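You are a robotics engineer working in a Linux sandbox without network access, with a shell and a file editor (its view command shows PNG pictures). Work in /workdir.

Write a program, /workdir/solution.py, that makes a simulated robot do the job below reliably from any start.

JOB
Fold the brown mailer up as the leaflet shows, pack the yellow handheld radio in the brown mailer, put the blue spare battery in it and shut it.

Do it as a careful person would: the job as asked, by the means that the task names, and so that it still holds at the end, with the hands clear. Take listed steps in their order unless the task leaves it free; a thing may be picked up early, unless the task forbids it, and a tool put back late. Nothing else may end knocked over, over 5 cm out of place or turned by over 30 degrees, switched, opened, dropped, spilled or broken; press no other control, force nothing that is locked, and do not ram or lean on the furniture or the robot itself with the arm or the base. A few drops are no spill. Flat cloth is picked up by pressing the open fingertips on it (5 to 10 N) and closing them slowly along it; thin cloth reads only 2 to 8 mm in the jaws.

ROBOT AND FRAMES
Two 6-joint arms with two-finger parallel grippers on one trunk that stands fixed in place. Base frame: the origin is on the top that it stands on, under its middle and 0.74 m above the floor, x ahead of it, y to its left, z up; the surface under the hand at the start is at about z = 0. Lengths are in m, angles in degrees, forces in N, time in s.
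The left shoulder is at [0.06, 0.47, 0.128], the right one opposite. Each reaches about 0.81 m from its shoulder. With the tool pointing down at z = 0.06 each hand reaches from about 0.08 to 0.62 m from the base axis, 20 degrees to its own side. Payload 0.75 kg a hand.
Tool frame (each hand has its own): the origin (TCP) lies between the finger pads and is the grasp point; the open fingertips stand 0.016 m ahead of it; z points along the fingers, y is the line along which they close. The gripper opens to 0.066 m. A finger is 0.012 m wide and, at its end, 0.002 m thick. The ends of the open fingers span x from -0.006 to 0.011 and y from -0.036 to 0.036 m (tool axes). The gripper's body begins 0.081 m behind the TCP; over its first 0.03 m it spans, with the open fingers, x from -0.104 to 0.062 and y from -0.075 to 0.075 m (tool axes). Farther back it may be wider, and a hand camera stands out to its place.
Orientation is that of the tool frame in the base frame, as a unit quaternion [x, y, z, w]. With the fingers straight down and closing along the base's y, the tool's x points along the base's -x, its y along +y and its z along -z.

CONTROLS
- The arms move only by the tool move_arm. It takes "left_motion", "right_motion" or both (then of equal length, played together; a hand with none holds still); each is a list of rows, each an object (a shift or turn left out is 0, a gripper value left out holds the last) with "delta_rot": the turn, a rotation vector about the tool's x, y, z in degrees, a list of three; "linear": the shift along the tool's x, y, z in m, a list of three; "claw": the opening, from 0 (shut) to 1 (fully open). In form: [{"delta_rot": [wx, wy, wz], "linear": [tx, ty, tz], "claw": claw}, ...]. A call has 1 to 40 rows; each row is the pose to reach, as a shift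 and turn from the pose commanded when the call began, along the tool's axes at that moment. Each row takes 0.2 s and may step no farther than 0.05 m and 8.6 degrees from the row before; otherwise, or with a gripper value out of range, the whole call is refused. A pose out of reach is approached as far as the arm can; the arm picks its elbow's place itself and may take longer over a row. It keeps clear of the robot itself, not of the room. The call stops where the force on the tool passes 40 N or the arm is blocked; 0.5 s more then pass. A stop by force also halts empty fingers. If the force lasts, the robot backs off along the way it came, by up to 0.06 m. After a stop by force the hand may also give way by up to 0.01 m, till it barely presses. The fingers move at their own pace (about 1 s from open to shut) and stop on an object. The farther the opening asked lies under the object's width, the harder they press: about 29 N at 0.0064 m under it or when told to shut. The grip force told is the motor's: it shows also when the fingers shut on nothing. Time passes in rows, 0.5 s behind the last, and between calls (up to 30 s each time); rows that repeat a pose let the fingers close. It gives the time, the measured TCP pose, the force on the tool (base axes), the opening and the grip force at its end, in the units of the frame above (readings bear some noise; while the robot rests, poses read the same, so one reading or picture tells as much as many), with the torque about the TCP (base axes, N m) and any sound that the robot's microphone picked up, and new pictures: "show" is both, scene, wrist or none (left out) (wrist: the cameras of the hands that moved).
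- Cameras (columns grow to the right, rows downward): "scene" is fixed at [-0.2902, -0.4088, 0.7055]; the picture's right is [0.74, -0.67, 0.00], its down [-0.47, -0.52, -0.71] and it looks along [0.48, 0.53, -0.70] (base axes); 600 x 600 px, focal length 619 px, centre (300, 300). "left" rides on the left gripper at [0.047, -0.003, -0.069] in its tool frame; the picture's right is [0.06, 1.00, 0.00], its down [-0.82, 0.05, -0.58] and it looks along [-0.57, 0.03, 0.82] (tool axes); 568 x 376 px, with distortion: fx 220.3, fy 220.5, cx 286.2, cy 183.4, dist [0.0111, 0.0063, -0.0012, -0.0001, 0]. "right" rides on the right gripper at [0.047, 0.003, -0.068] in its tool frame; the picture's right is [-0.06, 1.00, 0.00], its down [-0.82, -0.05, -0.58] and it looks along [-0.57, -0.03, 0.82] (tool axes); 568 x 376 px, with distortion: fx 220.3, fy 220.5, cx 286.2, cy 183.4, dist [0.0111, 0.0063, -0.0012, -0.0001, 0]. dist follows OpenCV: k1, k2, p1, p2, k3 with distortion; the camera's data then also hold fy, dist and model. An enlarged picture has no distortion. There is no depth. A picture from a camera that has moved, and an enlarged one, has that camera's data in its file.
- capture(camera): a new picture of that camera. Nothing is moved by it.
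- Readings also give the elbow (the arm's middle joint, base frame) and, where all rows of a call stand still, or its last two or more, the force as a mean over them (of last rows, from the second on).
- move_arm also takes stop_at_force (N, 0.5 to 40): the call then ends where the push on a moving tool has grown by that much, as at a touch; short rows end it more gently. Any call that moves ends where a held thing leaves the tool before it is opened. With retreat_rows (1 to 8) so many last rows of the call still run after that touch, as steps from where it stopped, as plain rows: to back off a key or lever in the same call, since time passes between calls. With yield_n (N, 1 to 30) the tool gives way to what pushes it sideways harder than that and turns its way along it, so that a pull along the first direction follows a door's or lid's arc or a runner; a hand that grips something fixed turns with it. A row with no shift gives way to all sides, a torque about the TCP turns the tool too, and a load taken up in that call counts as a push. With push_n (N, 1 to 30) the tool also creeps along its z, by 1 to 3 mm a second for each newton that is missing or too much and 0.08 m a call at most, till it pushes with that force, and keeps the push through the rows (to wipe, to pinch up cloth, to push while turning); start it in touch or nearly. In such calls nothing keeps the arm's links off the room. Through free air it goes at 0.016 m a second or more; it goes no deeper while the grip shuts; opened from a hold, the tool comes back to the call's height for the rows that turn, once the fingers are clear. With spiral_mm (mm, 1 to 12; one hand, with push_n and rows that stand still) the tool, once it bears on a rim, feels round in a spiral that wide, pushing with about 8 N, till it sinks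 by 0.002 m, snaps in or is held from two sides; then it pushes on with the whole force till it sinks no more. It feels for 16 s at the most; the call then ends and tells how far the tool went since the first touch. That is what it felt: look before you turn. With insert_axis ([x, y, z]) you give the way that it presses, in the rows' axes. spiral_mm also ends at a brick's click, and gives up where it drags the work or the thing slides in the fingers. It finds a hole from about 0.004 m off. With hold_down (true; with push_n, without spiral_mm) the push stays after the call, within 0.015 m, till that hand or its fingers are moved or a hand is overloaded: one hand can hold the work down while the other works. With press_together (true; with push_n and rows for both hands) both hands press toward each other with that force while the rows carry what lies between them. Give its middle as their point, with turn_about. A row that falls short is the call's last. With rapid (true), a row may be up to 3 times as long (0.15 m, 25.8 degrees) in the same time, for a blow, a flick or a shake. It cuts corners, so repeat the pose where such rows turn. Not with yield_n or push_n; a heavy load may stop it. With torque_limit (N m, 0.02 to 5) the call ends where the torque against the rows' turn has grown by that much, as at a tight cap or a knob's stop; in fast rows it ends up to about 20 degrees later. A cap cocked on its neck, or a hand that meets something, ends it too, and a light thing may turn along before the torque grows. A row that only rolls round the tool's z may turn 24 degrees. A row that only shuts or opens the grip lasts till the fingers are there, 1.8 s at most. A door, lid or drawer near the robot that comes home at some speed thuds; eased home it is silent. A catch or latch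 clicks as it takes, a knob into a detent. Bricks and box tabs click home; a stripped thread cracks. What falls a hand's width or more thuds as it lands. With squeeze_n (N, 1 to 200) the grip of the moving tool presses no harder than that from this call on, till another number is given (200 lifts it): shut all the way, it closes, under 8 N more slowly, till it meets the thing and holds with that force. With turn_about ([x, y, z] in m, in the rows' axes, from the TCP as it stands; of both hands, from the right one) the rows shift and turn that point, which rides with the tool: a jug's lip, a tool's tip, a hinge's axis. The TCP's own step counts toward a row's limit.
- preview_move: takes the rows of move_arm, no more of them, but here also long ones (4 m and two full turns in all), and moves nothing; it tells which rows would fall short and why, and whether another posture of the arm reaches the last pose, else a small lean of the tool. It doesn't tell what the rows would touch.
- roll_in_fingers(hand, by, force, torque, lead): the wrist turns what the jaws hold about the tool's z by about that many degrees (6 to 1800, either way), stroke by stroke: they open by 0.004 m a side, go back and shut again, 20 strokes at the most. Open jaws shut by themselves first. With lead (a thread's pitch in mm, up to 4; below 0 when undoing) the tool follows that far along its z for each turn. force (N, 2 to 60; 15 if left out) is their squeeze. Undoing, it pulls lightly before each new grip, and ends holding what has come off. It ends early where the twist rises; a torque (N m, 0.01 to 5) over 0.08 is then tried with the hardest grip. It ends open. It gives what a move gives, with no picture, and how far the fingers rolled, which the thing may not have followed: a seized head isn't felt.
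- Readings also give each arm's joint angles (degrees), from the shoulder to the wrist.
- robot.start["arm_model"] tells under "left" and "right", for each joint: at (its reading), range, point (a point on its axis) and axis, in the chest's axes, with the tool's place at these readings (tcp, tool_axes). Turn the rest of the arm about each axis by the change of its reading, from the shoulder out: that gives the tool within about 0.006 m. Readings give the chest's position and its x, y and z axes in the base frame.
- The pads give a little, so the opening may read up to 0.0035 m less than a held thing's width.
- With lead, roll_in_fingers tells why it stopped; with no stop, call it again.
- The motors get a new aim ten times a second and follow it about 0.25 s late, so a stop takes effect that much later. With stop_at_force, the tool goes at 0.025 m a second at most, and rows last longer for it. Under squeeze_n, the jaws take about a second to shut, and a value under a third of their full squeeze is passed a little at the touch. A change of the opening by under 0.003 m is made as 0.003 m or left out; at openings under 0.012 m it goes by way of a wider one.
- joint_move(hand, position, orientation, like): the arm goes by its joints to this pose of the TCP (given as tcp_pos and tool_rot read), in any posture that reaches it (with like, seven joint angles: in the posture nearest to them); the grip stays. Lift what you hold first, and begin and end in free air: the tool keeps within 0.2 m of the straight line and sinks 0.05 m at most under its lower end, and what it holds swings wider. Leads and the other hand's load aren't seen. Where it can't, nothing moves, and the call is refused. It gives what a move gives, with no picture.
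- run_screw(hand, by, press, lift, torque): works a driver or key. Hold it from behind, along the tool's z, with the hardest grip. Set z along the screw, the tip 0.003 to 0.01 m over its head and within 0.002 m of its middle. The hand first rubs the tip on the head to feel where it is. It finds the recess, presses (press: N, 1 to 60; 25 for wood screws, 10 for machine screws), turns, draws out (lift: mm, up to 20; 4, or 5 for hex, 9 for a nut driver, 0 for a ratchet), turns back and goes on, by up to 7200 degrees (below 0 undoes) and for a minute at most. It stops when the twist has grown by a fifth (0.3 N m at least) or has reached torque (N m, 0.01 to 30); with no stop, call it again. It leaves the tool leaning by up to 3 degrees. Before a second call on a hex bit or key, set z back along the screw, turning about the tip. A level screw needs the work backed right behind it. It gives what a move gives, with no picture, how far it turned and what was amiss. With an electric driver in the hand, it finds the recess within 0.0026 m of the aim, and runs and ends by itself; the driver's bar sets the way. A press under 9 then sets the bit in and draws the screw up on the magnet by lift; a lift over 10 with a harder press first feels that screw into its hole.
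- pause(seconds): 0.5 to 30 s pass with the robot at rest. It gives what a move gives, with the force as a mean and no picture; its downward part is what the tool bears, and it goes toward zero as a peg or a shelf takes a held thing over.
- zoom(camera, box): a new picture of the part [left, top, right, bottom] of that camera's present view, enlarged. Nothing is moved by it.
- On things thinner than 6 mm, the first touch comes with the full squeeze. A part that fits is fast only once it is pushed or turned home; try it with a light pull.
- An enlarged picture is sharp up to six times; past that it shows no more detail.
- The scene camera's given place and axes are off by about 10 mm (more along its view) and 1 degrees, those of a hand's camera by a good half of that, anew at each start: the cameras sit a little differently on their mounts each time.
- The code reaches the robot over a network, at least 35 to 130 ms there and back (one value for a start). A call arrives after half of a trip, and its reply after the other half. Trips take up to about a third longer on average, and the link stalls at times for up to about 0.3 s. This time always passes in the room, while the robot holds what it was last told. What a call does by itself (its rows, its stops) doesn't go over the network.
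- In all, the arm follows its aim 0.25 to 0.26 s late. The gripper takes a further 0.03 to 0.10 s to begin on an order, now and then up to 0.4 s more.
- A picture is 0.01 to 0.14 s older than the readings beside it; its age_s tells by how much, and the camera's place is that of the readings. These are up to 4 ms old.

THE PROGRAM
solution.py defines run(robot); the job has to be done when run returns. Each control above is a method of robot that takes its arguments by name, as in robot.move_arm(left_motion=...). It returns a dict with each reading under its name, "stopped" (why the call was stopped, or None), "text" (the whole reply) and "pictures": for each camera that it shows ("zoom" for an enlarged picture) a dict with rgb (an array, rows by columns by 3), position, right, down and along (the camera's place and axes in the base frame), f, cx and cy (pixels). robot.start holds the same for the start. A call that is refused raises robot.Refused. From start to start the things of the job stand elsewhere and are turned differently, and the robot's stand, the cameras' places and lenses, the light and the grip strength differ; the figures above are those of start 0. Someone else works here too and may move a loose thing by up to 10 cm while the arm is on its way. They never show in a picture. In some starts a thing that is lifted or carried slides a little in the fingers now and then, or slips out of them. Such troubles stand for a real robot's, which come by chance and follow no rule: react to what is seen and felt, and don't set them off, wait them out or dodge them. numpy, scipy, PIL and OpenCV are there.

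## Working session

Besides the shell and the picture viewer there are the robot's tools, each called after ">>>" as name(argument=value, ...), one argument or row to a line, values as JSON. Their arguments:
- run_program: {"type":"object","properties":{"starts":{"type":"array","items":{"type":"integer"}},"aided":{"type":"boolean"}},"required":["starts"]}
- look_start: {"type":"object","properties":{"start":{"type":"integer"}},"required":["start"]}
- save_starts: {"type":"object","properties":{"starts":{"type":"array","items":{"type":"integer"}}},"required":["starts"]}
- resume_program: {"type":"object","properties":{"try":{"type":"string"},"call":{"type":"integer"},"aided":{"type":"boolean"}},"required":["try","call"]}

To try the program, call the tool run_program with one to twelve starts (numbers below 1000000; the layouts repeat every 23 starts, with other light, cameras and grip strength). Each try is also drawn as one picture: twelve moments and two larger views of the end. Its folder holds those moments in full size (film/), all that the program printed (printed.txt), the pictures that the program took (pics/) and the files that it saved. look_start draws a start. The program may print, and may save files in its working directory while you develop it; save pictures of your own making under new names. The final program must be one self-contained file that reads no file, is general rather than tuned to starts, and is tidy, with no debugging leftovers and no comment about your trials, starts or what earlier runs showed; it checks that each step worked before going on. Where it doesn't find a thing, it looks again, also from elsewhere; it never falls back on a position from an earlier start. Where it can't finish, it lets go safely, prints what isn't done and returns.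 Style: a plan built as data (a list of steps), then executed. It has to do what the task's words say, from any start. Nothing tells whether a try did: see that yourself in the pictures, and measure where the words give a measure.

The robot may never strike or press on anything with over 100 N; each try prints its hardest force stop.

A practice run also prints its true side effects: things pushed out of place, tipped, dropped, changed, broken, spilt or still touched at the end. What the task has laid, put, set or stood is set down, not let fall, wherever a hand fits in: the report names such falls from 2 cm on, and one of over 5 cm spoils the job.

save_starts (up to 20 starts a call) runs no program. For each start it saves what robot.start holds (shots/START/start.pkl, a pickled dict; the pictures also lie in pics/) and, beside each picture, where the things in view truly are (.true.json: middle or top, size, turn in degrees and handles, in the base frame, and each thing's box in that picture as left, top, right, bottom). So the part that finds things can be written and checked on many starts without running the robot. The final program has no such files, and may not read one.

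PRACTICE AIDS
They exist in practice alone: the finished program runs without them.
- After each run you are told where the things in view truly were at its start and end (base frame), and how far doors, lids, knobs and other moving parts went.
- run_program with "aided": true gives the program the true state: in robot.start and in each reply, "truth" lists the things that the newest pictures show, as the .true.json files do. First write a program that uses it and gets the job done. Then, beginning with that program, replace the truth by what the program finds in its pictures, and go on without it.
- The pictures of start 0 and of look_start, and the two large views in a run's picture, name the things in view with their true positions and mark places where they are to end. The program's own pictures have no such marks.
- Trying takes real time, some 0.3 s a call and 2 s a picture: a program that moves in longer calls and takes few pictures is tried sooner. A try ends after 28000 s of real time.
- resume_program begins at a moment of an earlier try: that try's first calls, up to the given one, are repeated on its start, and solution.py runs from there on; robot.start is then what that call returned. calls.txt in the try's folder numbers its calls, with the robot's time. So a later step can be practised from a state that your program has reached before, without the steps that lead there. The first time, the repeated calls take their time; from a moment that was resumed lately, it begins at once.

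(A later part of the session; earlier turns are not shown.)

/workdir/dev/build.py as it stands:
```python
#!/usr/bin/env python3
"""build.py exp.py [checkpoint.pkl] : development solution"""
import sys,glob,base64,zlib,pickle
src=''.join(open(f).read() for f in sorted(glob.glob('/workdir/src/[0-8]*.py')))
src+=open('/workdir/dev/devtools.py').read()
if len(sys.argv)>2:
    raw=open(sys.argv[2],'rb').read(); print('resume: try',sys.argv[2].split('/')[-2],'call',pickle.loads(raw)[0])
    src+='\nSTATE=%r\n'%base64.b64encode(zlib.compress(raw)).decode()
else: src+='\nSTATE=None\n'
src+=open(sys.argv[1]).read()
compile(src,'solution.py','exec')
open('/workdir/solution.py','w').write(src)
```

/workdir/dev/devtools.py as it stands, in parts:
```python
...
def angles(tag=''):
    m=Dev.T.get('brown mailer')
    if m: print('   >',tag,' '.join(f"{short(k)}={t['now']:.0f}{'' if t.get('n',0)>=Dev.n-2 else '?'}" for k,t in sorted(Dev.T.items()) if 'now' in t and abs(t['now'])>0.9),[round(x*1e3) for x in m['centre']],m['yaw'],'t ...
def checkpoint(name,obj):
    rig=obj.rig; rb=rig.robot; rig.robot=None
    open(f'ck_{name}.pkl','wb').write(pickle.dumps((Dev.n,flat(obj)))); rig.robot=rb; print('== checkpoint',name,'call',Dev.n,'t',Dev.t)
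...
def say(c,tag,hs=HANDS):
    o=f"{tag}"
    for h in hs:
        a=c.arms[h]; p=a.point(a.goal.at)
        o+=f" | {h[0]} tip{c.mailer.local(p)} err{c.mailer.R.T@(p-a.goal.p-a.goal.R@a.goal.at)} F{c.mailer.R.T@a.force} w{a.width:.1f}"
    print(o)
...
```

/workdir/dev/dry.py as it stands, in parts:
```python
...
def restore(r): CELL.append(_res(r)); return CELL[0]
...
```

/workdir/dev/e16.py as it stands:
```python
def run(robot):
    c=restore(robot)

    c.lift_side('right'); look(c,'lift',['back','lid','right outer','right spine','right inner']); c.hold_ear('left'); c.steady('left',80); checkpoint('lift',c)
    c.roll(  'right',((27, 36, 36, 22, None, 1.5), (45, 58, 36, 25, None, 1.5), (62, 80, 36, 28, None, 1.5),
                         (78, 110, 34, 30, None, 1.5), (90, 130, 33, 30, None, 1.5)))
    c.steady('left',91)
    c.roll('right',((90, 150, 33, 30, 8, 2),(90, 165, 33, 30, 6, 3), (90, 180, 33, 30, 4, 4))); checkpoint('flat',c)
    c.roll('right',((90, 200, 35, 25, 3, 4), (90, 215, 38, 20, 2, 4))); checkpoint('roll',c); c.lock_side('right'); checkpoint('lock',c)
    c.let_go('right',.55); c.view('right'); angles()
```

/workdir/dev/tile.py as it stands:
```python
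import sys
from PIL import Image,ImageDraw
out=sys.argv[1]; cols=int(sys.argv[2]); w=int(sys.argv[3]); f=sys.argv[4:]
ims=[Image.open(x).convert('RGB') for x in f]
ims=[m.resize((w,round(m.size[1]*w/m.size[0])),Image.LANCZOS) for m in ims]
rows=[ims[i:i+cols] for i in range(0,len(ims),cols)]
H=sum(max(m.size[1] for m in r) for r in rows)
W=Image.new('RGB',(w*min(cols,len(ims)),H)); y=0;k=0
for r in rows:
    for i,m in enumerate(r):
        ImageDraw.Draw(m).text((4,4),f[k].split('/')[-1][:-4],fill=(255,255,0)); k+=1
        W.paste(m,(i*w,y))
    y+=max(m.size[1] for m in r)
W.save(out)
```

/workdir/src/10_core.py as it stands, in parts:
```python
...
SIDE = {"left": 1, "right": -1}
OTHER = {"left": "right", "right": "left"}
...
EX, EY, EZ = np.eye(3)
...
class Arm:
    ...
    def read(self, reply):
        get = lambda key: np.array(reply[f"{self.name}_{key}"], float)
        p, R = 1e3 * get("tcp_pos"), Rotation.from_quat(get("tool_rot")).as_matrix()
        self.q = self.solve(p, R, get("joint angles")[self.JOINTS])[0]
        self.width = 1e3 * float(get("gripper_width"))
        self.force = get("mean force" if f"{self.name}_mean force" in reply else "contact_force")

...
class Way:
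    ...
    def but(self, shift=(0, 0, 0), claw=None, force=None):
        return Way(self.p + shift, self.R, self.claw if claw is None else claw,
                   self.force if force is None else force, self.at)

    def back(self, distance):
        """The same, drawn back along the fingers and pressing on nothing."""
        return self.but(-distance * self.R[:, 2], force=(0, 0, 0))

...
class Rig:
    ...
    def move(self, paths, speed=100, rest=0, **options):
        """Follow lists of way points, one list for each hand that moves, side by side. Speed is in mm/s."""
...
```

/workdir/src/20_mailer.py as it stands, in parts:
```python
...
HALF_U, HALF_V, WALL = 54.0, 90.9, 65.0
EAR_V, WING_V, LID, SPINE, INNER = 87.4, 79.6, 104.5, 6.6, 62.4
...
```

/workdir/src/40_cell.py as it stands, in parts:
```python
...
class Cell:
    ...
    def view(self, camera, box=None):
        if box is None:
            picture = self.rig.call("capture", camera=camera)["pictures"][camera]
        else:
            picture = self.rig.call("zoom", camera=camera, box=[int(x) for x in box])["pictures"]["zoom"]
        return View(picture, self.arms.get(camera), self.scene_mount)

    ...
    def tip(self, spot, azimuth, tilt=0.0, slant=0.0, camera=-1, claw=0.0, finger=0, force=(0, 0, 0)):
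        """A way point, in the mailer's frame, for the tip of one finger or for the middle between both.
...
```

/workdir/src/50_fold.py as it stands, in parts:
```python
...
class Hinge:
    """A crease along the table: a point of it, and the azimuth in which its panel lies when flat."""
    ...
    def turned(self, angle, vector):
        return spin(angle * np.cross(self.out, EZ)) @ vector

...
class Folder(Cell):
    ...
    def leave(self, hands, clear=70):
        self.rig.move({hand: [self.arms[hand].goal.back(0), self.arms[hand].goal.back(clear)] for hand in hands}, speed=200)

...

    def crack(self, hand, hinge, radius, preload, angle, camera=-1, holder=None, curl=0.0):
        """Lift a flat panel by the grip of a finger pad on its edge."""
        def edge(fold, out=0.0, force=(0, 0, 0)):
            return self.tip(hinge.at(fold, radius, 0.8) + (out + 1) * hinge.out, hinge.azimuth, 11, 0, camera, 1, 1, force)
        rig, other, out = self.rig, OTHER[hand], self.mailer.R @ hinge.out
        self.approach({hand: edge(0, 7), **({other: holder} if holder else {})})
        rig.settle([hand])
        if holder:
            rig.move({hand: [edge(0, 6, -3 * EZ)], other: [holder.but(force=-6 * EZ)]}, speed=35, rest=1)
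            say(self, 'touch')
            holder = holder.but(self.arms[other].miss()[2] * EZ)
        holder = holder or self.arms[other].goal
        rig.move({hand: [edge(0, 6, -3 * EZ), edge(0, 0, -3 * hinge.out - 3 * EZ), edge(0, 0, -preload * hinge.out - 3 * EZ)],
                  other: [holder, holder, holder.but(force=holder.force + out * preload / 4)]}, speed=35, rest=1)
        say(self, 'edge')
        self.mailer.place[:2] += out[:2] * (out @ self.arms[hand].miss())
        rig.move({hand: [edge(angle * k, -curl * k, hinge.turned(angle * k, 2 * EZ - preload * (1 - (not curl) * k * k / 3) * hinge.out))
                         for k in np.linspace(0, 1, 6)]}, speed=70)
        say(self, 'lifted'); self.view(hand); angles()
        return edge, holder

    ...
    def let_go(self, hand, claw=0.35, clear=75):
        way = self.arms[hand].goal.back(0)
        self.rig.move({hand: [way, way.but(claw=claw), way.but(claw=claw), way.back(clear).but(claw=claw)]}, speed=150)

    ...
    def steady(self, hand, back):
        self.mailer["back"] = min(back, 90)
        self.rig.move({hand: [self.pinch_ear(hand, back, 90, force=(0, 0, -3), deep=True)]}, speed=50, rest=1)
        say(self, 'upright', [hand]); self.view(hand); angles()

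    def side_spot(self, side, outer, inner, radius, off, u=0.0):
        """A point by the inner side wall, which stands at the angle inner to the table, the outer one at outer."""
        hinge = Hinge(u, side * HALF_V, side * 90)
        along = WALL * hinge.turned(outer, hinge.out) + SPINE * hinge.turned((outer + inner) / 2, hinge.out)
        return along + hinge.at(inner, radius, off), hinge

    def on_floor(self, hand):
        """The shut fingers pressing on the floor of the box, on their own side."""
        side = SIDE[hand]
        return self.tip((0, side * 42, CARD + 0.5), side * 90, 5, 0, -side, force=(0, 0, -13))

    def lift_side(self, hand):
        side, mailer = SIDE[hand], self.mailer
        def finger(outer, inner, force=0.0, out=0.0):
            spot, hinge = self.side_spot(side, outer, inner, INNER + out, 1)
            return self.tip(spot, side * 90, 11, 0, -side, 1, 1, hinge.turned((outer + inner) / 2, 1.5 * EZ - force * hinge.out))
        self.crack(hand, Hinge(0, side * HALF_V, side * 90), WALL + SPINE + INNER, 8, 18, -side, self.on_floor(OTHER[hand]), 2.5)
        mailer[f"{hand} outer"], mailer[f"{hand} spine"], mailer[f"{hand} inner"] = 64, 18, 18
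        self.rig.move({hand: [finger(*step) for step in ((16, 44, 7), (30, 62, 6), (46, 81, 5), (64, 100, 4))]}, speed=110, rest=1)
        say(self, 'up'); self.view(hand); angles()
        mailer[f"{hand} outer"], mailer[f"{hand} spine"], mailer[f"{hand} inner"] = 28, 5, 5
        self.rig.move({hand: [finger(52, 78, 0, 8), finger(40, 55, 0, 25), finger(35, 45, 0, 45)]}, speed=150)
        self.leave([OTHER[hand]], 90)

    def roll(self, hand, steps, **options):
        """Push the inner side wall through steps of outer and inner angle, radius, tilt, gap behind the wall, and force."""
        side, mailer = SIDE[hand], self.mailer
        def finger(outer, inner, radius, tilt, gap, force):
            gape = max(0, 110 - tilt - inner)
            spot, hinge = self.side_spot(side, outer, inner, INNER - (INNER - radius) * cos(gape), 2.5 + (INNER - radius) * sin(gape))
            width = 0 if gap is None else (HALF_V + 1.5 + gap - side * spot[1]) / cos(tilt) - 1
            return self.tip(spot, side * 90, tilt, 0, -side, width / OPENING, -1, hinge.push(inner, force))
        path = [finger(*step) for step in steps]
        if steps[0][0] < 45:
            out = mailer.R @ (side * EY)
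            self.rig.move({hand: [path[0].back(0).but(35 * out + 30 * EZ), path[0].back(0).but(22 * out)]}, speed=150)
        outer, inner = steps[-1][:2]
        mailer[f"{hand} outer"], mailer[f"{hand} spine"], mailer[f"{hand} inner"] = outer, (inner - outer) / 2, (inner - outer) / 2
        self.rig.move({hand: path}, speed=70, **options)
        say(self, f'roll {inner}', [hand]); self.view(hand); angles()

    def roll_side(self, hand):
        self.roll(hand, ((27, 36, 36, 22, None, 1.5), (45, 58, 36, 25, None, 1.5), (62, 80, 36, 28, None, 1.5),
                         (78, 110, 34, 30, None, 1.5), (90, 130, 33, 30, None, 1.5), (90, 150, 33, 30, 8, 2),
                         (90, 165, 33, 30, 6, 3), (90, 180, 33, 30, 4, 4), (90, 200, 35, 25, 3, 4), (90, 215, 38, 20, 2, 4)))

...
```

>>> resume_program(
  try="034_start14",
  call=138,
  aided=true,
)

```text
start 14: the program ran to its end; ended at 293 s after 35 calls; force stops 0; side effects: parcel left back ear is still touched; picture: runs/035_start14/film.png
truly, at the start (base frame, m): brown mailer middle [0.156, 0.147, 0.002], turned -92.0 degrees; yellow handheld radio middle [0.136, -0.223, 0.021], turned -86.0 degrees; brown mailer inside top [0.16, 0.147, 0.003], turned -92.0 degrees; blue spare battery middle [0.035, -0.221, 0.019], turned -93.0 degrees; brown mailer lid middle [0.327, 0.141, 0.002], turned to -0.0 degrees (shut 90.0, open 0.0); brown mailer back wall middle [0.242, 0.144, 0.002], turned to -0.0 degrees (shut 90.0, open 0.0); brown mailer left lid wing middle [0.331, 0.244, 0.002], turned to 0.0 degrees (shut 90.0, open 0.0); brown mailer left back ear middle [0.245, 0.255, 0.002], turned to 0.0 degrees (shut 90.0, open 0.0); brown mailer tuck flap middle [0.408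, 0.138, 0.002], turned to -0.0 degrees (shut 90.0, open 0.0); brown mailer right lid wing middle [0.323, 0.037, 0.002], turned to 0.0 degrees (shut 90.0, open 0.0); brown mailer right back ear middle [0.237, 0.033, 0.002], turned to 0.0 degrees (shut 90.0, open 0.0); brown mailer left outer wall middle [0.161, 0.271, 0.002], turned to -0.0 degrees (shut 90.0, open 0.0); brown mailer left wall top middle [0.162, 0.307, 0.002], turned to 0.0 degrees (shut 90.0, open 0.0); brown mailer right inner wall middle [0.148, -0.047, 0.002], turned to 0.0 degrees (shut 90.0, open 0.0); mailer leaflet middle [0.565, -0.026, 0.133], turned -82.0 degrees; brown mailer right outer wall middle [0.151, 0.024, 0.002], turned to -0.0 degrees (shut 90.0, open 0.0)
truly, at the end (base frame, m): brown mailer middle [0.227, 0.142, 0.002], turned -98.0 degrees; yellow handheld radio middle [0.136, -0.223, 0.021], turned -86.0 degrees; brown mailer inside top [0.231, 0.142, 0.003], turned -98.0 degrees; blue spare battery middle [0.035, -0.221, 0.019], turned -93.0 degrees; brown mailer left back ear middle [0.269, 0.226, 0.032], turned to 88.0 degrees (shut 90.0, open 0.0); brown mailer left outer wall middle [0.244, 0.265, 0.002], turned to 0.2 degrees (shut 90.0, open 0.0); brown mailer left front ear middle [0.204, 0.235, 0.036], turned to 87.0 degrees (shut 90.0, open 0.0); brown mailer right front ear middle [0.18, 0.061, 0.036], turned to 90.5 degrees (shut 90.0, open 0.0); brown mailer right back ear middle [0.244, 0.05, 0.032], turned to 85.5 degrees (shut 90.0, open 0.0); brown mailer left wall top middle [0.249, 0.3, 0.002], turned to -0.0 degrees (shut 90.0, open 0.0); brown mailer back wall middle [0.28, 0.135, 0.034], turned to 91.5 degrees (shut 90.0, open 0.0); brown mailer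 right lid wing middle [0.304, 0.027, 0.101], turned to 0.1 degrees (shut 90.0, open 0.0); brown mailer left lid wing middle [0.332, 0.232, 0.101], turned to 0.1 degrees (shut 90.0, open 0.0); brown mailer right outer wall middle [0.211, 0.02, 0.002], turned to 0.2 degrees (shut 90.0, open 0.0); brown mailer left inner wall middle [0.254, 0.335, 0.002], turned to -0.0 degrees (shut 90.0, open 0.0); brown mailer front wall middle [0.169, 0.15, 0.033], turned to 80.7 degrees (shut 90.0, open 0.0)
truly, parts that move: brown mailer lid turns from 90 (shut) to 0 (open) degrees: -0 at the start, -50.3 to -0 on the way, -50.3 at the end; brown mailer back wall turns from 90 (shut) to 0 (open) degrees: -0 at the start, -0 to 91.5 on the way, 91.5 at the end; brown mailer left lid wing turns from 90 (shut) to 0 (open) degrees: 0 at the start, 0 to 0.2 on the way, 0.1 at the end; brown mailer left back ear turns from 90 (shut) to 0 (open) degrees: 0 at the start, 0 to 89.6 on the way, 88 at the end; brown mailer tuck flap turns from 90 (shut) to 0 (open) degrees: -0 at the start, -0 to -0 on the way, -0 at the end; brown mailer right lid wing turns from 90 (shut) to 0 (open) degrees: 0 at the start, 0 to 0.1 on the way, 0.1 at the end; brown mailer right back ear turns from 90 (shut) to 0 (open) degrees: 0 at the start, 0 to 89.6 on the way, 85.5 at the end; brown mailer left outer wall turns from 90 (shut) to 0 (open) degrees: -0 at the start, -0 to 0.4 on the way, 0.2 at the end
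=98 Rinner=15 Router=2 Rtop=16 [227, 140, 2] -99.0 tilt 0
up | l tip[-1.2 43.9  4.4] err[-1.2  2.1 -0. ] F[ 0.6  3.2 15.4] w0.0 | r tip[  -0.5 -112.2  121.4] err[-0.5 -1.7 -6.7] F[-0.5 -8.8 -1.6] w65.5
   >  back=70 front=81 Lbe=85 Lfe=87 lid=-50 Rbe=85 Rfe=98 Rinner=15 Rtop=16 [227, 140, 2] -99.0 tilt 0
  look lift [223.8 138.1  -9.5] -> [223.7 138.5  -9.5] back=69±0 lid=-50±1 Router=-0±1 Rspine=3±6 Rinner=-0±6 [(123, 182), (69, 168), (240, 448)]
   >  back=70 front=81 Lbe=85 Lfe=87 lid=-50 Rbe=85 Rfe=98 Rinner=-2 Rtop=4 [227, 140, 2] -99.0 tilt 0
ear | l tip[34.4 87.9 33.3] err[-0.1  0.5 -1.3] F[ 1.  -0.3  2.8] w2.0
   >  back=70 front=81 Lbe=90 Lfe=87 lid=-50 Rbe=85 Rfe=98 Rinner=-2 Rtop=4 [228, 142, 2] -99.0 tilt 0
upright | l tip[28.3 88.5 29.3] err[-0.3  1.1 -1. ] F[ 3.8 -2.1  0.9] w2.0
   >  back=80 front=81 Lbe=89 Lfe=87 lid=-50 Rbe=85 Rfe=98? Rinner=-2 Rtop=4 [227, 142, 2] -99.0 tilt 0
== checkpoint lift call 156 t 273.1
roll 130 | r tip[ -1.1 -70.7  97.8] err[-1.1 -1.4 -1.8] F[-0.6 -6.   0. ] w0.0
   >  back=80 front=81 Lbe=88 Lfe=87 lid=-50 Rbe=85 Rfe=98 Rinner=-2 Rtop=4 [227, 142, 2] -99.0 tilt 0
upright | l tip[23.1 89.4 23.7] err[-0.5  2.  -1.3] F[ 3.2 -1.9 -0.2] w2.0
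   >  back=91 front=81 Lbe=88 Lfe=87 lid=-50? Rbe=85 Rfe=98 Rinner=-2? Rtop=4? [228, 142, 2] -98.0 tilt 0
roll 180 | r tip[ -3.4 -54.1  65.5] err[-3.4 -0.8 -8.2] F[0.  0.9 1. ] w48.0
   >  back=91 front=81 Lbe=88 Lfe=87 lid=-50? Rbe=85 Rfe=98 Rinner=-2? Rtop=4 [228, 142, 2] -98.0 tilt 0
== checkpoint flat call 163 t 283.1
roll 215 | r tip[  0.4 -56.8  40.8] err[ 0.4 -4.4 -9. ] F[-0.8 -6.9 -0.2] w44.1
   >  back=92 front=81 Lbe=88 Lfe=87 lid=-50? Rbe=85 Rfe=98 Rinner=-2? Rtop=4 [228, 142, 2] -98.0 tilt 0
== checkpoint roll call 165 t 284.9
roll 245 | r tip[  0.1 -65.4  27.3] err[ 0.1 -1.4 -2.7] F[-1.4 -7.8  0.1] w29.6
   >  back=92 front=81 Lbe=88 Lfe=87 lid=-50? Rbe=85 Rfe=98 Rinner=-2? Rtop=4 [228, 142, 2] -98.0 tilt 0
roll 270 | r tip[  0.1 -80.4  22.2] err[0.1 1.4 0.7] F[-0.9 -8.7 -0.6] w10.1
   >  back=92 front=81 Lbe=88 Lfe=87 lid=-50? Rbe=86 Rfe=96 Rinner=-2 Rtop=4 [228, 142, 2] -98.0 tilt 0
shut | l tip[22.7 89.5 23.7] err[-0.9  2.1 -1.3] F[ 2.4 -1.4  0.1] w2.0 | r tip[  0.3 -79.7  21.8] err[0.3 2.1 0.3] F[-0.3 -5.1  0.8] w2.0
   >  back=92 front=81 Lbe=88 Lfe=87 lid=-50? Rbe=90 Rfe=90 Rinner=-2 Rtop=4 [228, 142, 2] -98.0 tilt 0
== checkpoint lock call 171 t 289.2
   >  back=92 front=81 Lbe=88 Lfe=87 lid=-50? Rbe=86 Rfe=90 Rinner=-2 Rtop=4 [227, 142, 2] -98.0 tilt 0
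```

```bash
cd /workdir/runs/035_start14/ && head -n 7 printed.txt; ls pics | grep png | tr '\n' ' '; ls film; cd pics; python3 ../../../dev/tile.py ../../../tmp/a.png 2 568 $(ls | grep png | head -n 2)
```

```text
touch | l tip[-1.2 44.3  4.4] err[-1.2  2.3  0.9] F[-0.2  2.8 14.5] w0.0 | r tip[  -0.5 -234.7    0.4] err[-0.5 -2.8 -0.3] F[-0.1 -3.1  9. ] w65.5
edge | l tip[-1.2 44.3  4.4] err[-1.2  2.3 -0. ] F[ 0.4  4.2 16.7] w0.0 | r tip[  -1.4 -225.7    0.6] err[-1.4  0.2 -0.1] F[ -0.  -12.1   1.9] w65.9
lifted | l tip[-1.2 44.1  4.4] err[-1.2  2.3 -0. ] F[ 1.3  4.7 15.7] w0.0 | r tip[  -1.2 -215.8   40.2] err[-1.2  1.3 -1.9] F[ 0.4 -5.8 -1. ] w65.9
   >  back=70 front=81 Lbe=85 Lfe=87 lid=-50? Rbe=85 Rfe=98 Rinner=15 Router=2 Rtop=16 [227, 140, 2] -99.0 tilt 0
up | l tip[-1.2 43.9  4.4] err[-1.2  2.1 -0. ] F[ 0.6  3.2 15.4] w0.0 | r tip[  -0.5 -112.2  121.4] err[-0.5 -1.7 -6.7] F[-0.5 -8.8 -1.6] w65.5
   >  back=70 front=81 Lbe=85 Lfe=87 lid=-50 Rbe=85 Rfe=98 Rinner=15 Rtop=16 [227, 140, 2] -99.0 tilt 0
  look lift [223.8 138.1  -9.5] -> [223.7 138.5  -9.5] back=69±0 lid=-50±1 Router=-0±1 Rspine=3±6 Rinner=-0±6 [(123, 182), (69, 168), (240, 448)]
179_scene.png 185_right.png 187_right.png 191_left.png 192_right.png 193_scene.png 196_left.png 198_left.png 202_right.png 204_left.png 206_right.png 208_right.png 210_right.png 212_right.png 214_right.png 216_right.png 00_241s.png
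01_241s.png
02_250s.png
03_250s.png
04_264s.png
05_264s.png
06_265s.png
07_265s.png
08_279s.png
09_279s.png
10_293s.png
11_293s.png
```

View /workdir/tmp/a.png

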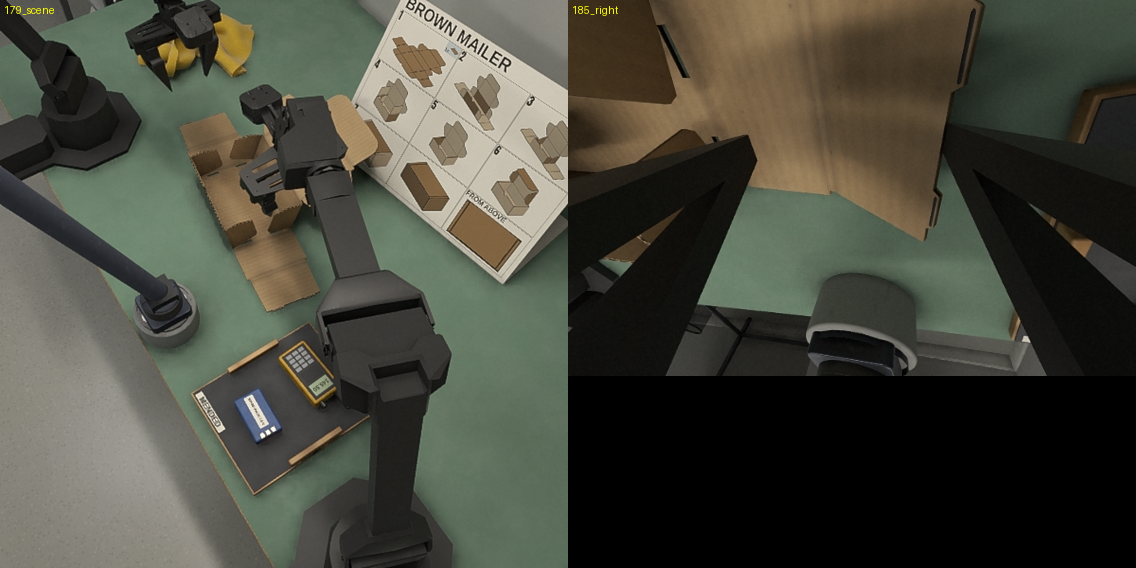

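```bash
cd /workdir && python3 - <<'E'
p='src/50_fold.py'; s=open(p).read()
s=s.replace(", holder=None, curl=0.0):",", holder=None):")
s=s.replace("edge(angle * k, -curl * k, hinge.turned(angle * k, 2 * EZ - preload * (1 - (not curl) * k * k / 3) * hinge.out))","edge(angle * k, 0, hinge.turned(angle * k, 2 * EZ - preload * (1 - k * k / 3) * hinge.out))")
old=s[s.index('    def lift_side'):s.index('    def roll(self')]
new='''    def lift_side(self, hand):
        """Crease the inner wall so that it stays off the table, get under its edge, and lift the whole side by it."""
        side, mailer = SIDE[hand], self.mailer
        def finger(outer, inner, force=0.0, out=0.0):
            spot, hinge = self.side_spot(side, outer, inner, INNER + out, 1.5)
            way = self.tip(spot, side * 90, 20, 0, -side, 1, 1, hinge.turned((outer + inner) / 2, force * (EZ / 3 - hinge.out)))
            return way.back(-10).but(force=way.force)
        edge, _ = self.crack(hand, Hinge(0, side * (HALF_V + WALL), side * 90), SPINE + INNER, 12, 50, -side, self.on_floor(OTHER[hand]))
        self.rig.move({hand: [edge(50), edge(42, 16), finger(0, 22, 0, 22), finger(0, 11, 0, 12), finger(0, 12, 3)]}, speed=80)
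        say(self, 'under', [hand]); self.view(hand); angles()
        mailer[f"{hand} outer"], mailer[f"{hand} spine"], mailer[f"{hand} inner"] = 70, 22, 8
        self.rig.move({hand: [finger(*step) for step in ((8, 32, 4), (22, 48, 4), (38, 65, 4), (54, 82, 3), (70, 100, 3))]}, speed=110, rest=1)
        say(self, 'up'); self.view(hand); angles()
        mailer[f"{hand} outer"], mailer[f"{hand} spine"], mailer[f"{hand} inner"] = 33, 14, 0
        self.rig.move({hand: [finger(55, 78, 0, 12), finger(45, 62, 0, 30), finger(40, 52, 0, 48)]}, speed=150)
        self.leave([OTHER[hand]], 90)

'''
s=s.replace(old,new)
open(p,'w').write(s)
E
sed -i "s/((27, 36, 36, 22, None, 1.5), (45, 58, 36, 25, None, 1.5), (62, 80, 36, 28, None, 1.5)/((30, 42, 36, 22, None, 1.5), (45, 62, 36, 25, None, 1.5), (62, 86, 36, 28, None, 1.5)/" dev/e16.py
python3 dev/build.py dev/e16.py runs/034_start14/ck_free.pkl && python3 dev/dry.py -v| head -12
```

```text
resume: try 034_start14 call 138
  2s approach crack 9 {} r[ 70  16 108   6  45 -96] l[  58    6  124    1   46 -137]
  4s crack lift_side 3 {} r[ 70  18 108   6  43 -96] l[  59    8  124    1   43 -137]
  5s crack lift_side 5 {} r[ 70  18 107   6  43 -95] l[  59    8  124    1   43 -137]
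  7s crack lift_side 6 {} r[ 71  17  97   6  55 -94]
  9s lift_side run 8 {} r[ 70  14 113  10  32 -99]
  12s lift_side run 11 {} r[ 72  27  69   6  64 -93]
  14s lift_side run 5 {} r[ 70   6 100   8  54 -96]
  15s leave lift_side 4 {} l[  58   -3  118    0   61 -136]
  18s hold_ear run 14 {} l[ 47   5 110   1  71  33]
  21s hold_ear run 8 {l.finger/Lbe: -1} l[ 48   9 116   2  62  33]
  22s steady run 3 {l.finger/Lbe: -1} l[ 53   4 123  -6  51  41]
  24s roll run 9 {l.finger/Lbe: -1} r[  68    4  120   11   33 -101]
```

>>> resume_program(
  try="034_start14",
  call=138,
  aided=true,
)

```text
start 14: the program ran to its end; ended at 295 s after 37 calls; force stops 0; side effects: parcel left back ear is still touched; picture: runs/036_start14/film.png
truly, at the start (base frame, m): brown mailer middle [0.156, 0.147, 0.002], turned -92.0 degrees; yellow handheld radio middle [0.136, -0.223, 0.021], turned -86.0 degrees; brown mailer inside top [0.16, 0.147, 0.003], turned -92.0 degrees; blue spare battery middle [0.035, -0.221, 0.019], turned -93.0 degrees; brown mailer lid middle [0.327, 0.141, 0.002], turned to -0.0 degrees (shut 90.0, open 0.0); brown mailer back wall middle [0.242, 0.144, 0.002], turned to -0.0 degrees (shut 90.0, open 0.0); brown mailer left lid wing middle [0.331, 0.244, 0.002], turned to 0.0 degrees (shut 90.0, open 0.0); brown mailer left back ear middle [0.245, 0.255, 0.002], turned to 0.0 degrees (shut 90.0, open 0.0); brown mailer tuck flap middle [0.408, 0.138, 0.002], turned to -0.0 degrees (shut 90.0, open 0.0); brown mailer right lid wing middle [0.323, 0.037, 0.002], turned to 0.0 degrees (shut 90.0, open 0.0); brown mailer right back ear middle [0.237, 0.033, 0.002], turned to 0.0 degrees (shut 90.0, open 0.0); brown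 mailer left outer wall middle [0.161, 0.271, 0.002], turned to -0.0 degrees (shut 90.0, open 0.0); brown mailer left wall top middle [0.162, 0.307, 0.002], turned to 0.0 degrees (shut 90.0, open 0.0); brown mailer right inner wall middle [0.148, -0.047, 0.002], turned to 0.0 degrees (shut 90.0, open 0.0); mailer leaflet middle [0.565, -0.026, 0.133], turned -82.0 degrees; brown mailer right outer wall middle [0.151, 0.024, 0.002], turned to -0.0 degrees (shut 90.0, open 0.0)
truly, at the end (base frame, m): brown mailer middle [0.226, 0.141, 0.002], turned -98.0 degrees; yellow handheld radio middle [0.136, -0.223, 0.021], turned -86.0 degrees; brown mailer inside top [0.23, 0.14, 0.003], turned -98.0 degrees; blue spare battery middle [0.035, -0.221, 0.019], turned -93.0 degrees; brown mailer left back ear middle [0.267, 0.224, 0.032], turned to 88.3 degrees (shut 90.0, open 0.0); brown mailer right inner wall middle [0.211, 0.037, 0.075], turned to 61.2 degrees (shut 90.0, open 0.0); brown mailer left outer wall middle [0.243, 0.263, 0.002], turned to 0.3 degrees (shut 90.0, open 0.0); brown mailer left front ear middle [0.204, 0.234, 0.036], turned to 87.0 degrees (shut 90.0, open 0.0); brown mailer right wall top middle [0.207, 0.01, 0.055], turned to 37.0 degrees (shut 90.0, open 0.0); brown mailer right front ear middle [0.179, 0.058, 0.036], turned to 87.7 degrees (shut 90.0, open 0.0); brown mailer right outer wall middle [0.21, 0.03, 0.027], turned to 50.4 degrees (shut 90.0, open 0.0); brown mailer left wall top middle [0.248, 0.299, 0.002], turned to -0.0 degrees (shut 90.0, open 0.0); brown mailer right lid wing middle [0.302, 0.025, 0.101], turned to 0.1 degrees (shut 90.0, open 0.0); brown mailer back wall middle [0.278, 0.133, 0.034], turned to 91.3 degrees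 (shut 90.0, open 0.0); brown mailer left lid wing middle [0.332, 0.23, 0.101], turned to 0.1 degrees (shut 90.0, open 0.0); brown mailer left inner wall middle [0.254, 0.333, 0.002], turned to -0.0 degrees (shut 90.0, open 0.0)
truly, parts that move: brown mailer lid turns from 90 (shut) to 0 (open) degrees: -0 at the start, -50.3 to -0 on the way, -50.3 at the end; brown mailer back wall turns from 90 (shut) to 0 (open) degrees: -0 at the start, -0 to 91.3 on the way, 91.3 at the end; brown mailer left lid wing turns from 90 (shut) to 0 (open) degrees: 0 at the start, 0 to 0.1 on the way, 0.1 at the end; brown mailer left back ear turns from 90 (shut) to 0 (open) degrees: 0 at the start, 0 to 92.1 on the way, 88.3 at the end; brown mailer tuck flap turns from 90 (shut) to 0 (open) degrees: -0 at the start, -0 to -0 on the way, -0 at the end; brown mailer right lid wing turns from 90 (shut) to 0 (open) degrees: 0 at the start, 0 to 0.1 on the way, 0.1 at the end; brown mailer right back ear turns from 90 (shut) to 0 (open) degrees: 0 at the start, 0 to 97.8 on the way, 97.8 at the end; brown mailer left outer wall turns from 90 (shut) to 0 (open) degrees: -0 at the start, -0 to 0.3 on the way, 0.3 at the end
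err[-1.8 -0.2 -5.2] F[-0.9 -6.2 -1.2] w65.5
   >  back=70 front=81 Lbe=85 Lfe=87 lid=-50? Rbe=85 Rfe=98 Rinner=21 Router=72 Rtop=14 [227, 140, 2] -99.0 tilt 0
  look lift [223.8 138.2  -9.5] -> [223.9 138.4  -9.6] back=69±0 lid=-50±1 Router=31±1 Rspine=15±6 Rinner=-3±6 [(115, 179), (112, 208), (199, 448)]
   >  back=70 front=81 Lbe=85 Lfe=87 lid=-50 Rbe=85 Rfe=98? Rinner=10 Router=32 Rtop=5 [227, 140, 2] -99.0 tilt 0
ear | l tip[34.1 87.8 33.7] err[-0.3  0.4 -0.8] F[ 1.1 -0.6  2.2] w2.0
   >  back=70 front=81 Lbe=89 Lfe=87 lid=-50 Rbe=85 Rfe=98? Rinner=10 Router=32 Rtop=5 [228, 141, 2] -99.0 tilt 0
upright | l tip[29.  87.8 29.7] err[ 0.3  0.4 -0.7] F[ 3.8 -3.9  2.1] w2.0
   >  back=80 front=81 Lbe=89 Lfe=87 lid=-50 Rbe=85? Rfe=98? Rinner=10 Router=32 Rtop=5 [228, 141, 2] -99.0 tilt 0
== checkpoint lift call 158 t 276.1
roll 130 | r tip[ -1.2 -69.9  96.6] err[-1.2 -0.5 -3. ] F[-0.6 -8.2  0.5] w0.0
   >  back=80 front=81 Lbe=90 Lfe=87 lid=-50 Rbe=98 Rfe=98 Rinner=20 Router=92 Rtop=15 [226, 143, 2] -100.0 tilt 0
upright | l tip[23.9 89.7 24.4] err[ 0.3  2.3 -0.6] F[ 3.  -2.9  3.1] w2.0
   >  back=91 front=81 Lbe=91 Lfe=87 lid=-50? Rbe=98? Rfe=98? Rinner=20 Router=90 Rtop=15 [226, 145, 2] -100.0 tilt 0
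roll 180 | r tip[ -2.8 -53.1  70.5] err[-2.8  0.2 -3.1] F[0.1 1.5 3.8] w48.8
   >  back=91 front=81 Lbe=92 Lfe=87 lid=-50? Rbe=98? Rfe=98? Rinner=28 Router=84 Rtop=71 [224, 147, 2] -101.0 tilt 0
== checkpoint flat call 165 t 285.9
roll 215 | r tip[ -2.6 -47.7  58.6] err[-2.6  4.8  8.8] F[-0.8 -5.7  9.2] w43.7
   >  back=91 front=83 Lbe=92 Lfe=87 lid=-50? Rbe=98? Rfe=98? Rinner=58 Router=90 Rtop=56 [224, 147, 2] -101.0 tilt 0
== checkpoint roll call 167 t 287.6
roll 245 | r tip[ -0.2 -63.2  31. ] err[-0.2  0.8  1. ] F[-0.7 -5.9  0.9] w28.1
   >  back=91 front=82 Lbe=92 Lfe=87 lid=-50? Rbe=98? Rfe=98? Rinner=92 Router=89 Rtop=69 [224, 146, 2] -101.0 tilt 0
roll 270 | r tip[ -0.  -77.4  25.9] err[-0.   4.4  4.4] F[-0.4 -5.9  1.7] w10.1
   >  back=91 front=82 Lbe=91 Lfe=87 lid=-50? Rbe=98? Rfe=98? Rinner=111 Router=90 Rtop=69 [224, 145, 2] -101.0 tilt 0
shut | l tip[22.1 88.4 24. ] err[-1.5  1.  -1. ] F[ 2.  -2.1  1.4] w2.0 | r tip[ -0.1 -78.9  24.6] err[-0.1  2.9  3.1] F[-0.7 -6.3  0.7] w8.2
   >  back=91 front=82 Lbe=91 Lfe=87 lid=-50? Rbe=98? Rfe=98? Rinner=111 Router=90 Rtop=69 [224, 144, 2] -100.0 tilt 0
== checkpoint lock call 173 t 291.9
   >  back=91 front=82 Lbe=88 Lfe=87 lid=-50? Rbe=98? Rfe=98? Rinner=61 Router=50 Rtop=37 [226, 141, 2] -98.0 tilt 0
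```

```bash
cd /workdir/runs/036_start14/ && head -n 14 printed.txt; ls pics | grep png | tr '\n' ' '
```

```text
touch | l tip[-1.5 44.5  4.4] err[-1.5  2.5  0.9] F[-2.   2.7 13.9] w0.0 | r tip[  -0.8 -234.6    0.3] err[-0.8 -2.7 -0.4] F[-0.1 -4.2  9.3] w65.5
edge | l tip[-1.5 44.5  4.4] err[-1.5  2.5 -0. ] F[ 0.1  5.9 17.1] w0.0 | r tip[  -0.9 -225.6    0.6] err[-0.9  0.3 -0.1] F[ -0.1 -15.5   2.4] w65.9
lifted | l tip[-1.5 44.2  4.4] err[-1.5  2.6 -0. ] F[-0.3  4.9 16.1] w0.0 | r tip[  -1.7 -201.5   49.6] err[-1.7  0.3 -4.2] F[-0.8 -8.   0.4] w65.9
   >  back=70 front=81 Lbe=85 Lfe=87 lid=-50? Rbe=85 Rfe=98 Rinner=27 Router=6 Rtop=18 [227, 140, 2] -99.0 tilt 0
under | r tip[  -0.7 -219.2    5. ] err[-0.7  1.2  0.7] F[-0.1 -6.   0.5] w65.5
   >  back=70 front=81 Lbe=85 Lfe=87 lid=-50? Rbe=85 Rfe=98 Rinner=10 Rtop=5 [227, 140, 2] -99.0 tilt 0
up | l tip[-1.5 44.1  4.4] err[-1.5  2.5 -0. ] F[-0.5  5.1 15.5] w0.0 | r tip[  -1.8 -101.2  116.2] err[-1.8 -0.2 -5.2] F[-0.9 -6.2 -1.2] w65.5
   >  back=70 front=81 Lbe=85 Lfe=87 lid=-50? Rbe=85 Rfe=98 Rinner=21 Router=72 Rtop=14 [227, 140, 2] -99.0 tilt 0
  look lift [223.8 138.2  -9.5] -> [223.9 138.4  -9.6] back=69±0 lid=-50±1 Router=31±1 Rspine=15±6 Rinner=-3±6 [(115, 179), (112, 208), (199, 448)]
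   >  back=70 front=81 Lbe=85 Lfe=87 lid=-50 Rbe=85 Rfe=98? Rinner=10 Router=32 Rtop=5 [227, 140, 2] -99.0 tilt 0
ear | l tip[34.1 87.8 33.7] err[-0.3  0.4 -0.8] F[ 1.1 -0.6  2.2] w2.0
   >  back=70 front=81 Lbe=89 Lfe=87 lid=-50 Rbe=85 Rfe=98? Rinner=10 Router=32 Rtop=5 [228, 141, 2] -99.0 tilt 0
upright | l tip[29.  87.8 29.7] err[ 0.3  0.4 -0.7] F[ 3.8 -3.9  2.1] w2.0
   >  back=80 front=81 Lbe=89 Lfe=87 lid=-50 Rbe=85? Rfe=98? Rinner=10 Router=32 Rtop=5 [228, 141, 2] -99.0 tilt 0
180_scene.png 186_right.png 188_right.png 191_right.png 194_left.png 195_right.png 196_scene.png 199_left.png 201_left.png 205_right.png 207_left.png 209_right.png 211_right.png 213_right.png 215_right.png 217_right.png 219_right.png 
```

```bash
cd /workdir && cat > dev/e17.py <<'E'
def run(robot):
    c=restore(robot); h='right'
    c.roll(h,((30, 42, 36, 22, None, 1.5), (45, 62, 36, 25, None, 1.5), (62, 86, 36, 28, None, 1.5),(78, 110, 30, 30, None, 1.5), (90, 130, 22, 30, None, 2)))
    c.steady('left',91)
    c.roll(h,((90, 150, 18, 30, 5, 5),(90, 165, 16, 30, 3, 7), (90, 180, 16, 30, 2, 10)),rest=1)
    c.roll(h,((90, 195, 16, 25, 1, 14),),rest=1)
    c.roll(h,((90, 210, 20, 22, 1, 14),),rest=1)
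    c.roll(h,((90, 225, 28, 16, 1, 10),),rest=1)
    c.roll(h,((90, 240, 36, 10, 1, 7),),rest=1)
    c.roll(h,((90, 255, 43, 4, 1, 4),),rest=1)
    c.roll(h,((90, 270, 47, 0, 0, 0),),rest=1)
    w=c.arms[h].goal
    c.rig.move({h:[w.but(claw=0)]},rest=3); say(c,'shut'); c.view(h); angles(); checkpoint('lock',c)
    c.rig.move({h:[w.but(claw=0,force=(0,0,-18))]},rest=8); say(c,'down'); c.view(h); angles()
    c.rig.move({h:[w.but(claw=0.11,force=(0,0,-18))]},rest=6); say(c,'loose'); c.view(h); angles()
    c.rig.move({h:[w.but(claw=0.15,force=(0,0,-18))]},rest=6); say(c,'looser'); c.view(h); angles()
    c.let_go('right',.55); c.view('right'); angles()
E
python3 dev/build.py dev/e17.py runs/036_start14/ck_lift.pkl && python3 dev/dry.py | grep -v 'Lbe: -1}$' | cut -c1-200
```

```text
resume: try 036_start14 call 158
  14s roll run 2 {l.finger/Lbe: -1, r.finger/Router: 2, r.finger/Rinner: 0}
  15s roll run 3 {l.finger/Lbe: -1, r.finger/Router: 0, r.finger/Rinner: -1, r.finger/Rspine: 0}
  16s run 4 {l.finger/Lbe: -1, r.finger/Rfe: 1, r.finger/Rinner: 2, r.finger/Rbe: -1, r.finger/Router: 2, r.finger/Rspine: 0}
  19s run 9 {l.finger/Lbe: -1, r.finger/Rfe: 1, r.finger/Rinner: 2, r.finger/Rbe: -1, r.finger/Router: 2, r.finger/Rspine: 0}
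  21s run 7 {l.finger/Lbe: -1, r.finger/Router: -1, r.finger/Rinner: -1, r.finger/Rfe: 0, r.finger/Rspine: 0}
  23s run 7 {l.finger/Lbe: -1, r.finger/Router: 0, r.finger/Rinner: 0, r.finger/Rspine: 1}
  25s let_go 8 {l.finger/Lbe: -1, r.finger/Router: 0, r.finger/Rinner: 0, r.finger/Rspine: 1}
time 25
```

>>> resume_program(
  try="036_start14",
  call=158,
  aided=true,
)

```text
start 14: the program ran to its end; ended at 306 s after 29 calls; force stops 0; side effects: parcel left back ear is still touched; picture: runs/037_start14/film.png
truly, at the start (base frame, m): brown mailer middle [0.156, 0.147, 0.002], turned -92.0 degrees; yellow handheld radio middle [0.136, -0.223, 0.021], turned -86.0 degrees; brown mailer inside top [0.16, 0.147, 0.003], turned -92.0 degrees; blue spare battery middle [0.035, -0.221, 0.019], turned -93.0 degrees; brown mailer lid middle [0.327, 0.141, 0.002], turned to -0.0 degrees (shut 90.0, open 0.0); brown mailer back wall middle [0.242, 0.144, 0.002], turned to -0.0 degrees (shut 90.0, open 0.0); brown mailer left lid wing middle [0.331, 0.244, 0.002], turned to 0.0 degrees (shut 90.0, open 0.0); brown mailer left back ear middle [0.245, 0.255, 0.002], turned to 0.0 degrees (shut 90.0, open 0.0); brown mailer tuck flap middle [0.408, 0.138, 0.002], turned to -0.0 degrees (shut 90.0, open 0.0); brown mailer right lid wing middle [0.323, 0.037, 0.002], turned to 0.0 degrees (shut 90.0, open 0.0); brown mailer right back ear middle [0.237, 0.033, 0.002], turned to 0.0 degrees (shut 90.0, open 0.0); brown mailer left outer wall middle [0.161, 0.271, 0.002], turned to -0.0 degrees (shut 90.0, open 0.0); brown mailer left wall top middle [0.162, 0.307, 0.002], turned to 0.0 degrees (shut 90.0, open 0.0); brown mailer right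 inner wall middle [0.148, -0.047, 0.002], turned to 0.0 degrees (shut 90.0, open 0.0); mailer leaflet middle [0.565, -0.026, 0.133], turned -82.0 degrees; brown mailer right outer wall middle [0.151, 0.024, 0.002], turned to -0.0 degrees (shut 90.0, open 0.0)
truly, at the end (base frame, m): brown mailer middle [0.221, 0.142, 0.002], turned -100.0 degrees; yellow handheld radio middle [0.136, -0.223, 0.021], turned -86.0 degrees; brown mailer inside top [0.225, 0.142, 0.003], turned -100.0 degrees; blue spare battery middle [0.035, -0.221, 0.019], turned -93.0 degrees; brown mailer left back ear middle [0.266, 0.223, 0.032], turned to 89.9 degrees (shut 90.0, open 0.0); brown mailer right wall top middle [0.206, 0.056, 0.067], turned to 79.7 degrees (shut 90.0, open 0.0); brown mailer left front ear middle [0.207, 0.235, 0.033], turned to 86.8 degrees (shut 90.0, open 0.0); brown mailer left outer wall middle [0.244, 0.264, 0.002], turned to 0.1 degrees (shut 90.0, open 0.0); brown mailer right inner wall middle [0.206, 0.06, 0.036], turned to 99.6 degrees (shut 90.0, open 0.0); brown mailer right outer wall middle [0.205, 0.053, 0.034], turned to 89.7 degrees (shut 90.0, open 0.0); brown mailer left wall top middle [0.25, 0.299, 0.002], turned to -0.0 degrees (shut 90.0, open 0.0); brown mailer right lid wing middle [0.294, 0.024, 0.101], turned to 0.1 degrees (shut 90.0, open 0.0); brown mailer back wall middle [0.274, 0.133, 0.034], turned to 91.1 degrees (shut 90.0, open 0.0); brown mailer left lid wing middle [0.331, 0.227, 0.101], turned to 0.1 degrees (shut 90.0, open 0.0); brown mailer left inner wall middle [0.256, 0.334, 0.002], turned to -0.0 degrees (shut 90.0, open 0.0); brown mailer front wall middle [0.167, 0.152, 0.034], turned to 88.0 degrees (shut 90.0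, open 0.0)
truly, parts that move: brown mailer lid turns from 90 (shut) to 0 (open) degrees: -0 at the start, -50.3 to -0 on the way, -50.3 at the end; brown mailer back wall turns from 90 (shut) to 0 (open) degrees: -0 at the start, -0 to 91.3 on the way, 91.1 at the end; brown mailer left lid wing turns from 90 (shut) to 0 (open) degrees: 0 at the start, 0 to 0.1 on the way, 0.1 at the end; brown mailer left back ear turns from 90 (shut) to 0 (open) degrees: 0 at the start, 0 to 93.4 on the way, 89.9 at the end; brown mailer tuck flap turns from 90 (shut) to 0 (open) degrees: -0 at the start, -0 to -0 on the way, -0 at the end; brown mailer right lid wing turns from 90 (shut) to 0 (open) degrees: 0 at the start, 0 to 0.1 on the way, 0.1 at the end; brown mailer right back ear turns from 90 (shut) to 0 (open) degrees: 0 at the start, 0 to 113.4 on the way, 89.5 at the end; brown mailer left outer wall turns from 90 (shut) to 0 (open) degrees: -0 at the start, -0 to 0.5 on the way, 0.1 at the end
 Rbe=89 Rfe=101 Rinner=26 Router=84 Rtop=77 [223, 149, 2] -103.0 tilt 0
roll 195 | r tip[ -1.3 -67.3  67.5] err[-1.3  2.3 -1.3] F[-0.9 -2.3 16.2] w26.9
   >  back=91 front=81? Lbe=93 Lfe=87 lid=-50? Rbe=89 Rfe=106 Rinner=25 Router=86 Rtop=77 [223, 149, 2] -103.0 tilt 0
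roll 210 | r tip[ -1.4 -64.   67.5] err[-1.4  2.6  5.5] F[-2.3 -4.4 18.1] w26.9
   >  back=91 front=81? Lbe=93 Lfe=87 lid=-50? Rbe=89 Rfe=111 Rinner=25 Router=88 Rtop=77 [223, 149, 2] -103.0 tilt 0
roll 225 | r tip[ -1.  -61.1  66.3] err[-1.   2.1 15.4] F[-2.5 -9.2 19.4] w30.4
   >  back=91 front=81? Lbe=93 Lfe=87 lid=-50? Rbe=98 Rfe=119 Rinner=26 Router=91 Rtop=76 [223, 149, 2] -103.0 tilt 0
roll 240 | r tip[ -0.8 -58.   65.7] err[-0.8  6.4 27.4] F[ -1.8 -12.5  23.4] w26.9
   >  back=91 front=81? Lbe=93 Lfe=87 lid=-50? Rbe=112 Rfe=120 Rinner=26 Router=91 Rtop=77 [223, 149, 2] -103.0 tilt 0
roll 255 | r tip[ -0.8 -60.3  64.5] err[-0.8 10.5 38. ] F[ -2.8 -13.7  25.2] w24.6
   >  back=91 front=81? Lbe=93 Lfe=87 lid=-50? Rbe=113 Rfe=119 Rinner=32 Router=91 Rtop=74 [223, 149, 2] -103.0 tilt 0
roll 270 | r tip[ -0.7 -76.3  27.9] err[-0.7  5.5  8.4] F[-1.3 -6.2  5.1] w9.7
   >  back=91 front=81? Lbe=92 Lfe=87 lid=-50? Rbe=90 Rfe=90 Rinner=110 Router=90 Rtop=69 [222, 147, 2] -102.0 tilt 0
shut | l tip[22.7 89.2 24. ] err[-0.9  1.8 -1. ] F[ 1.5 -0.7  1.7] w2.0 | r tip[ -0.6 -76.6  27.8] err[-0.6  5.2  8.3] F[-0.8 -6.2  5.2] w8.6
   >  back=91 front=81? Lbe=92 Lfe=87 lid=-50? Rbe=90 Rfe=90 Rinner=110 Router=90 Rtop=70 [222, 147, 2] -102.0 tilt 0
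== checkpoint lock call 179 t 295.4
down | l tip[22.5 89.3 24. ] err[-1.   1.9 -1. ] F[ 1.3 -0.8  1.3] w2.0 | r tip[ -0.5 -76.6  27.5] err[-0.5  5.2  8. ] F[-0.5 -2.  24.1] w8.6
   >  back=91 front=81? Lbe=92 Lfe=87 lid=-50? Rbe=90 Rfe=90 Rinner=107 Router=90 Rtop=73 [222, 147, 2] -102.0 tilt 0
   !! 182 ['heard: click, click']
loose | l tip[20.6 86.9 24.2] err[-3.  -0.5 -0.8] F[ 0.7 -2.   0.5] w2.0 | r tip[ -0.8 -80.5   6.3] err[ -0.8   1.3 -13.2] F[ 0.9  7.  12.6] w9.0
   >  back=91 front=88 Lbe=90 Lfe=87 lid=-50? Rbe=90 Rfe=90 Rinner=99 Router=90 Rtop=81 [221, 143, 2] -101.0 tilt 0
looser | l tip[20.2 86.5 24.2] err[-3.4 -0.9 -0.8] F[ 0.5 -2.2  0.3] w2.0 | r tip[ -0.7 -81.7   3.2] err[ -0.7   0.1 -16.3] F[ 0.9  6.4 11.8] w9.7
   >  back=91 front=88 Lbe=90 Lfe=87 lid=-50? Rbe=90 Rfe=90 Rinner=100 Router=90 Rtop=81 [221, 142, 2] -101.0 tilt 0
   >  back=91 front=88 Lbe=90 Lfe=87 lid=-50? Rbe=90 Rfe=90 Rinner=100 Router=90 Rtop=80 [221, 142, 2] -100.0 tilt 0
```

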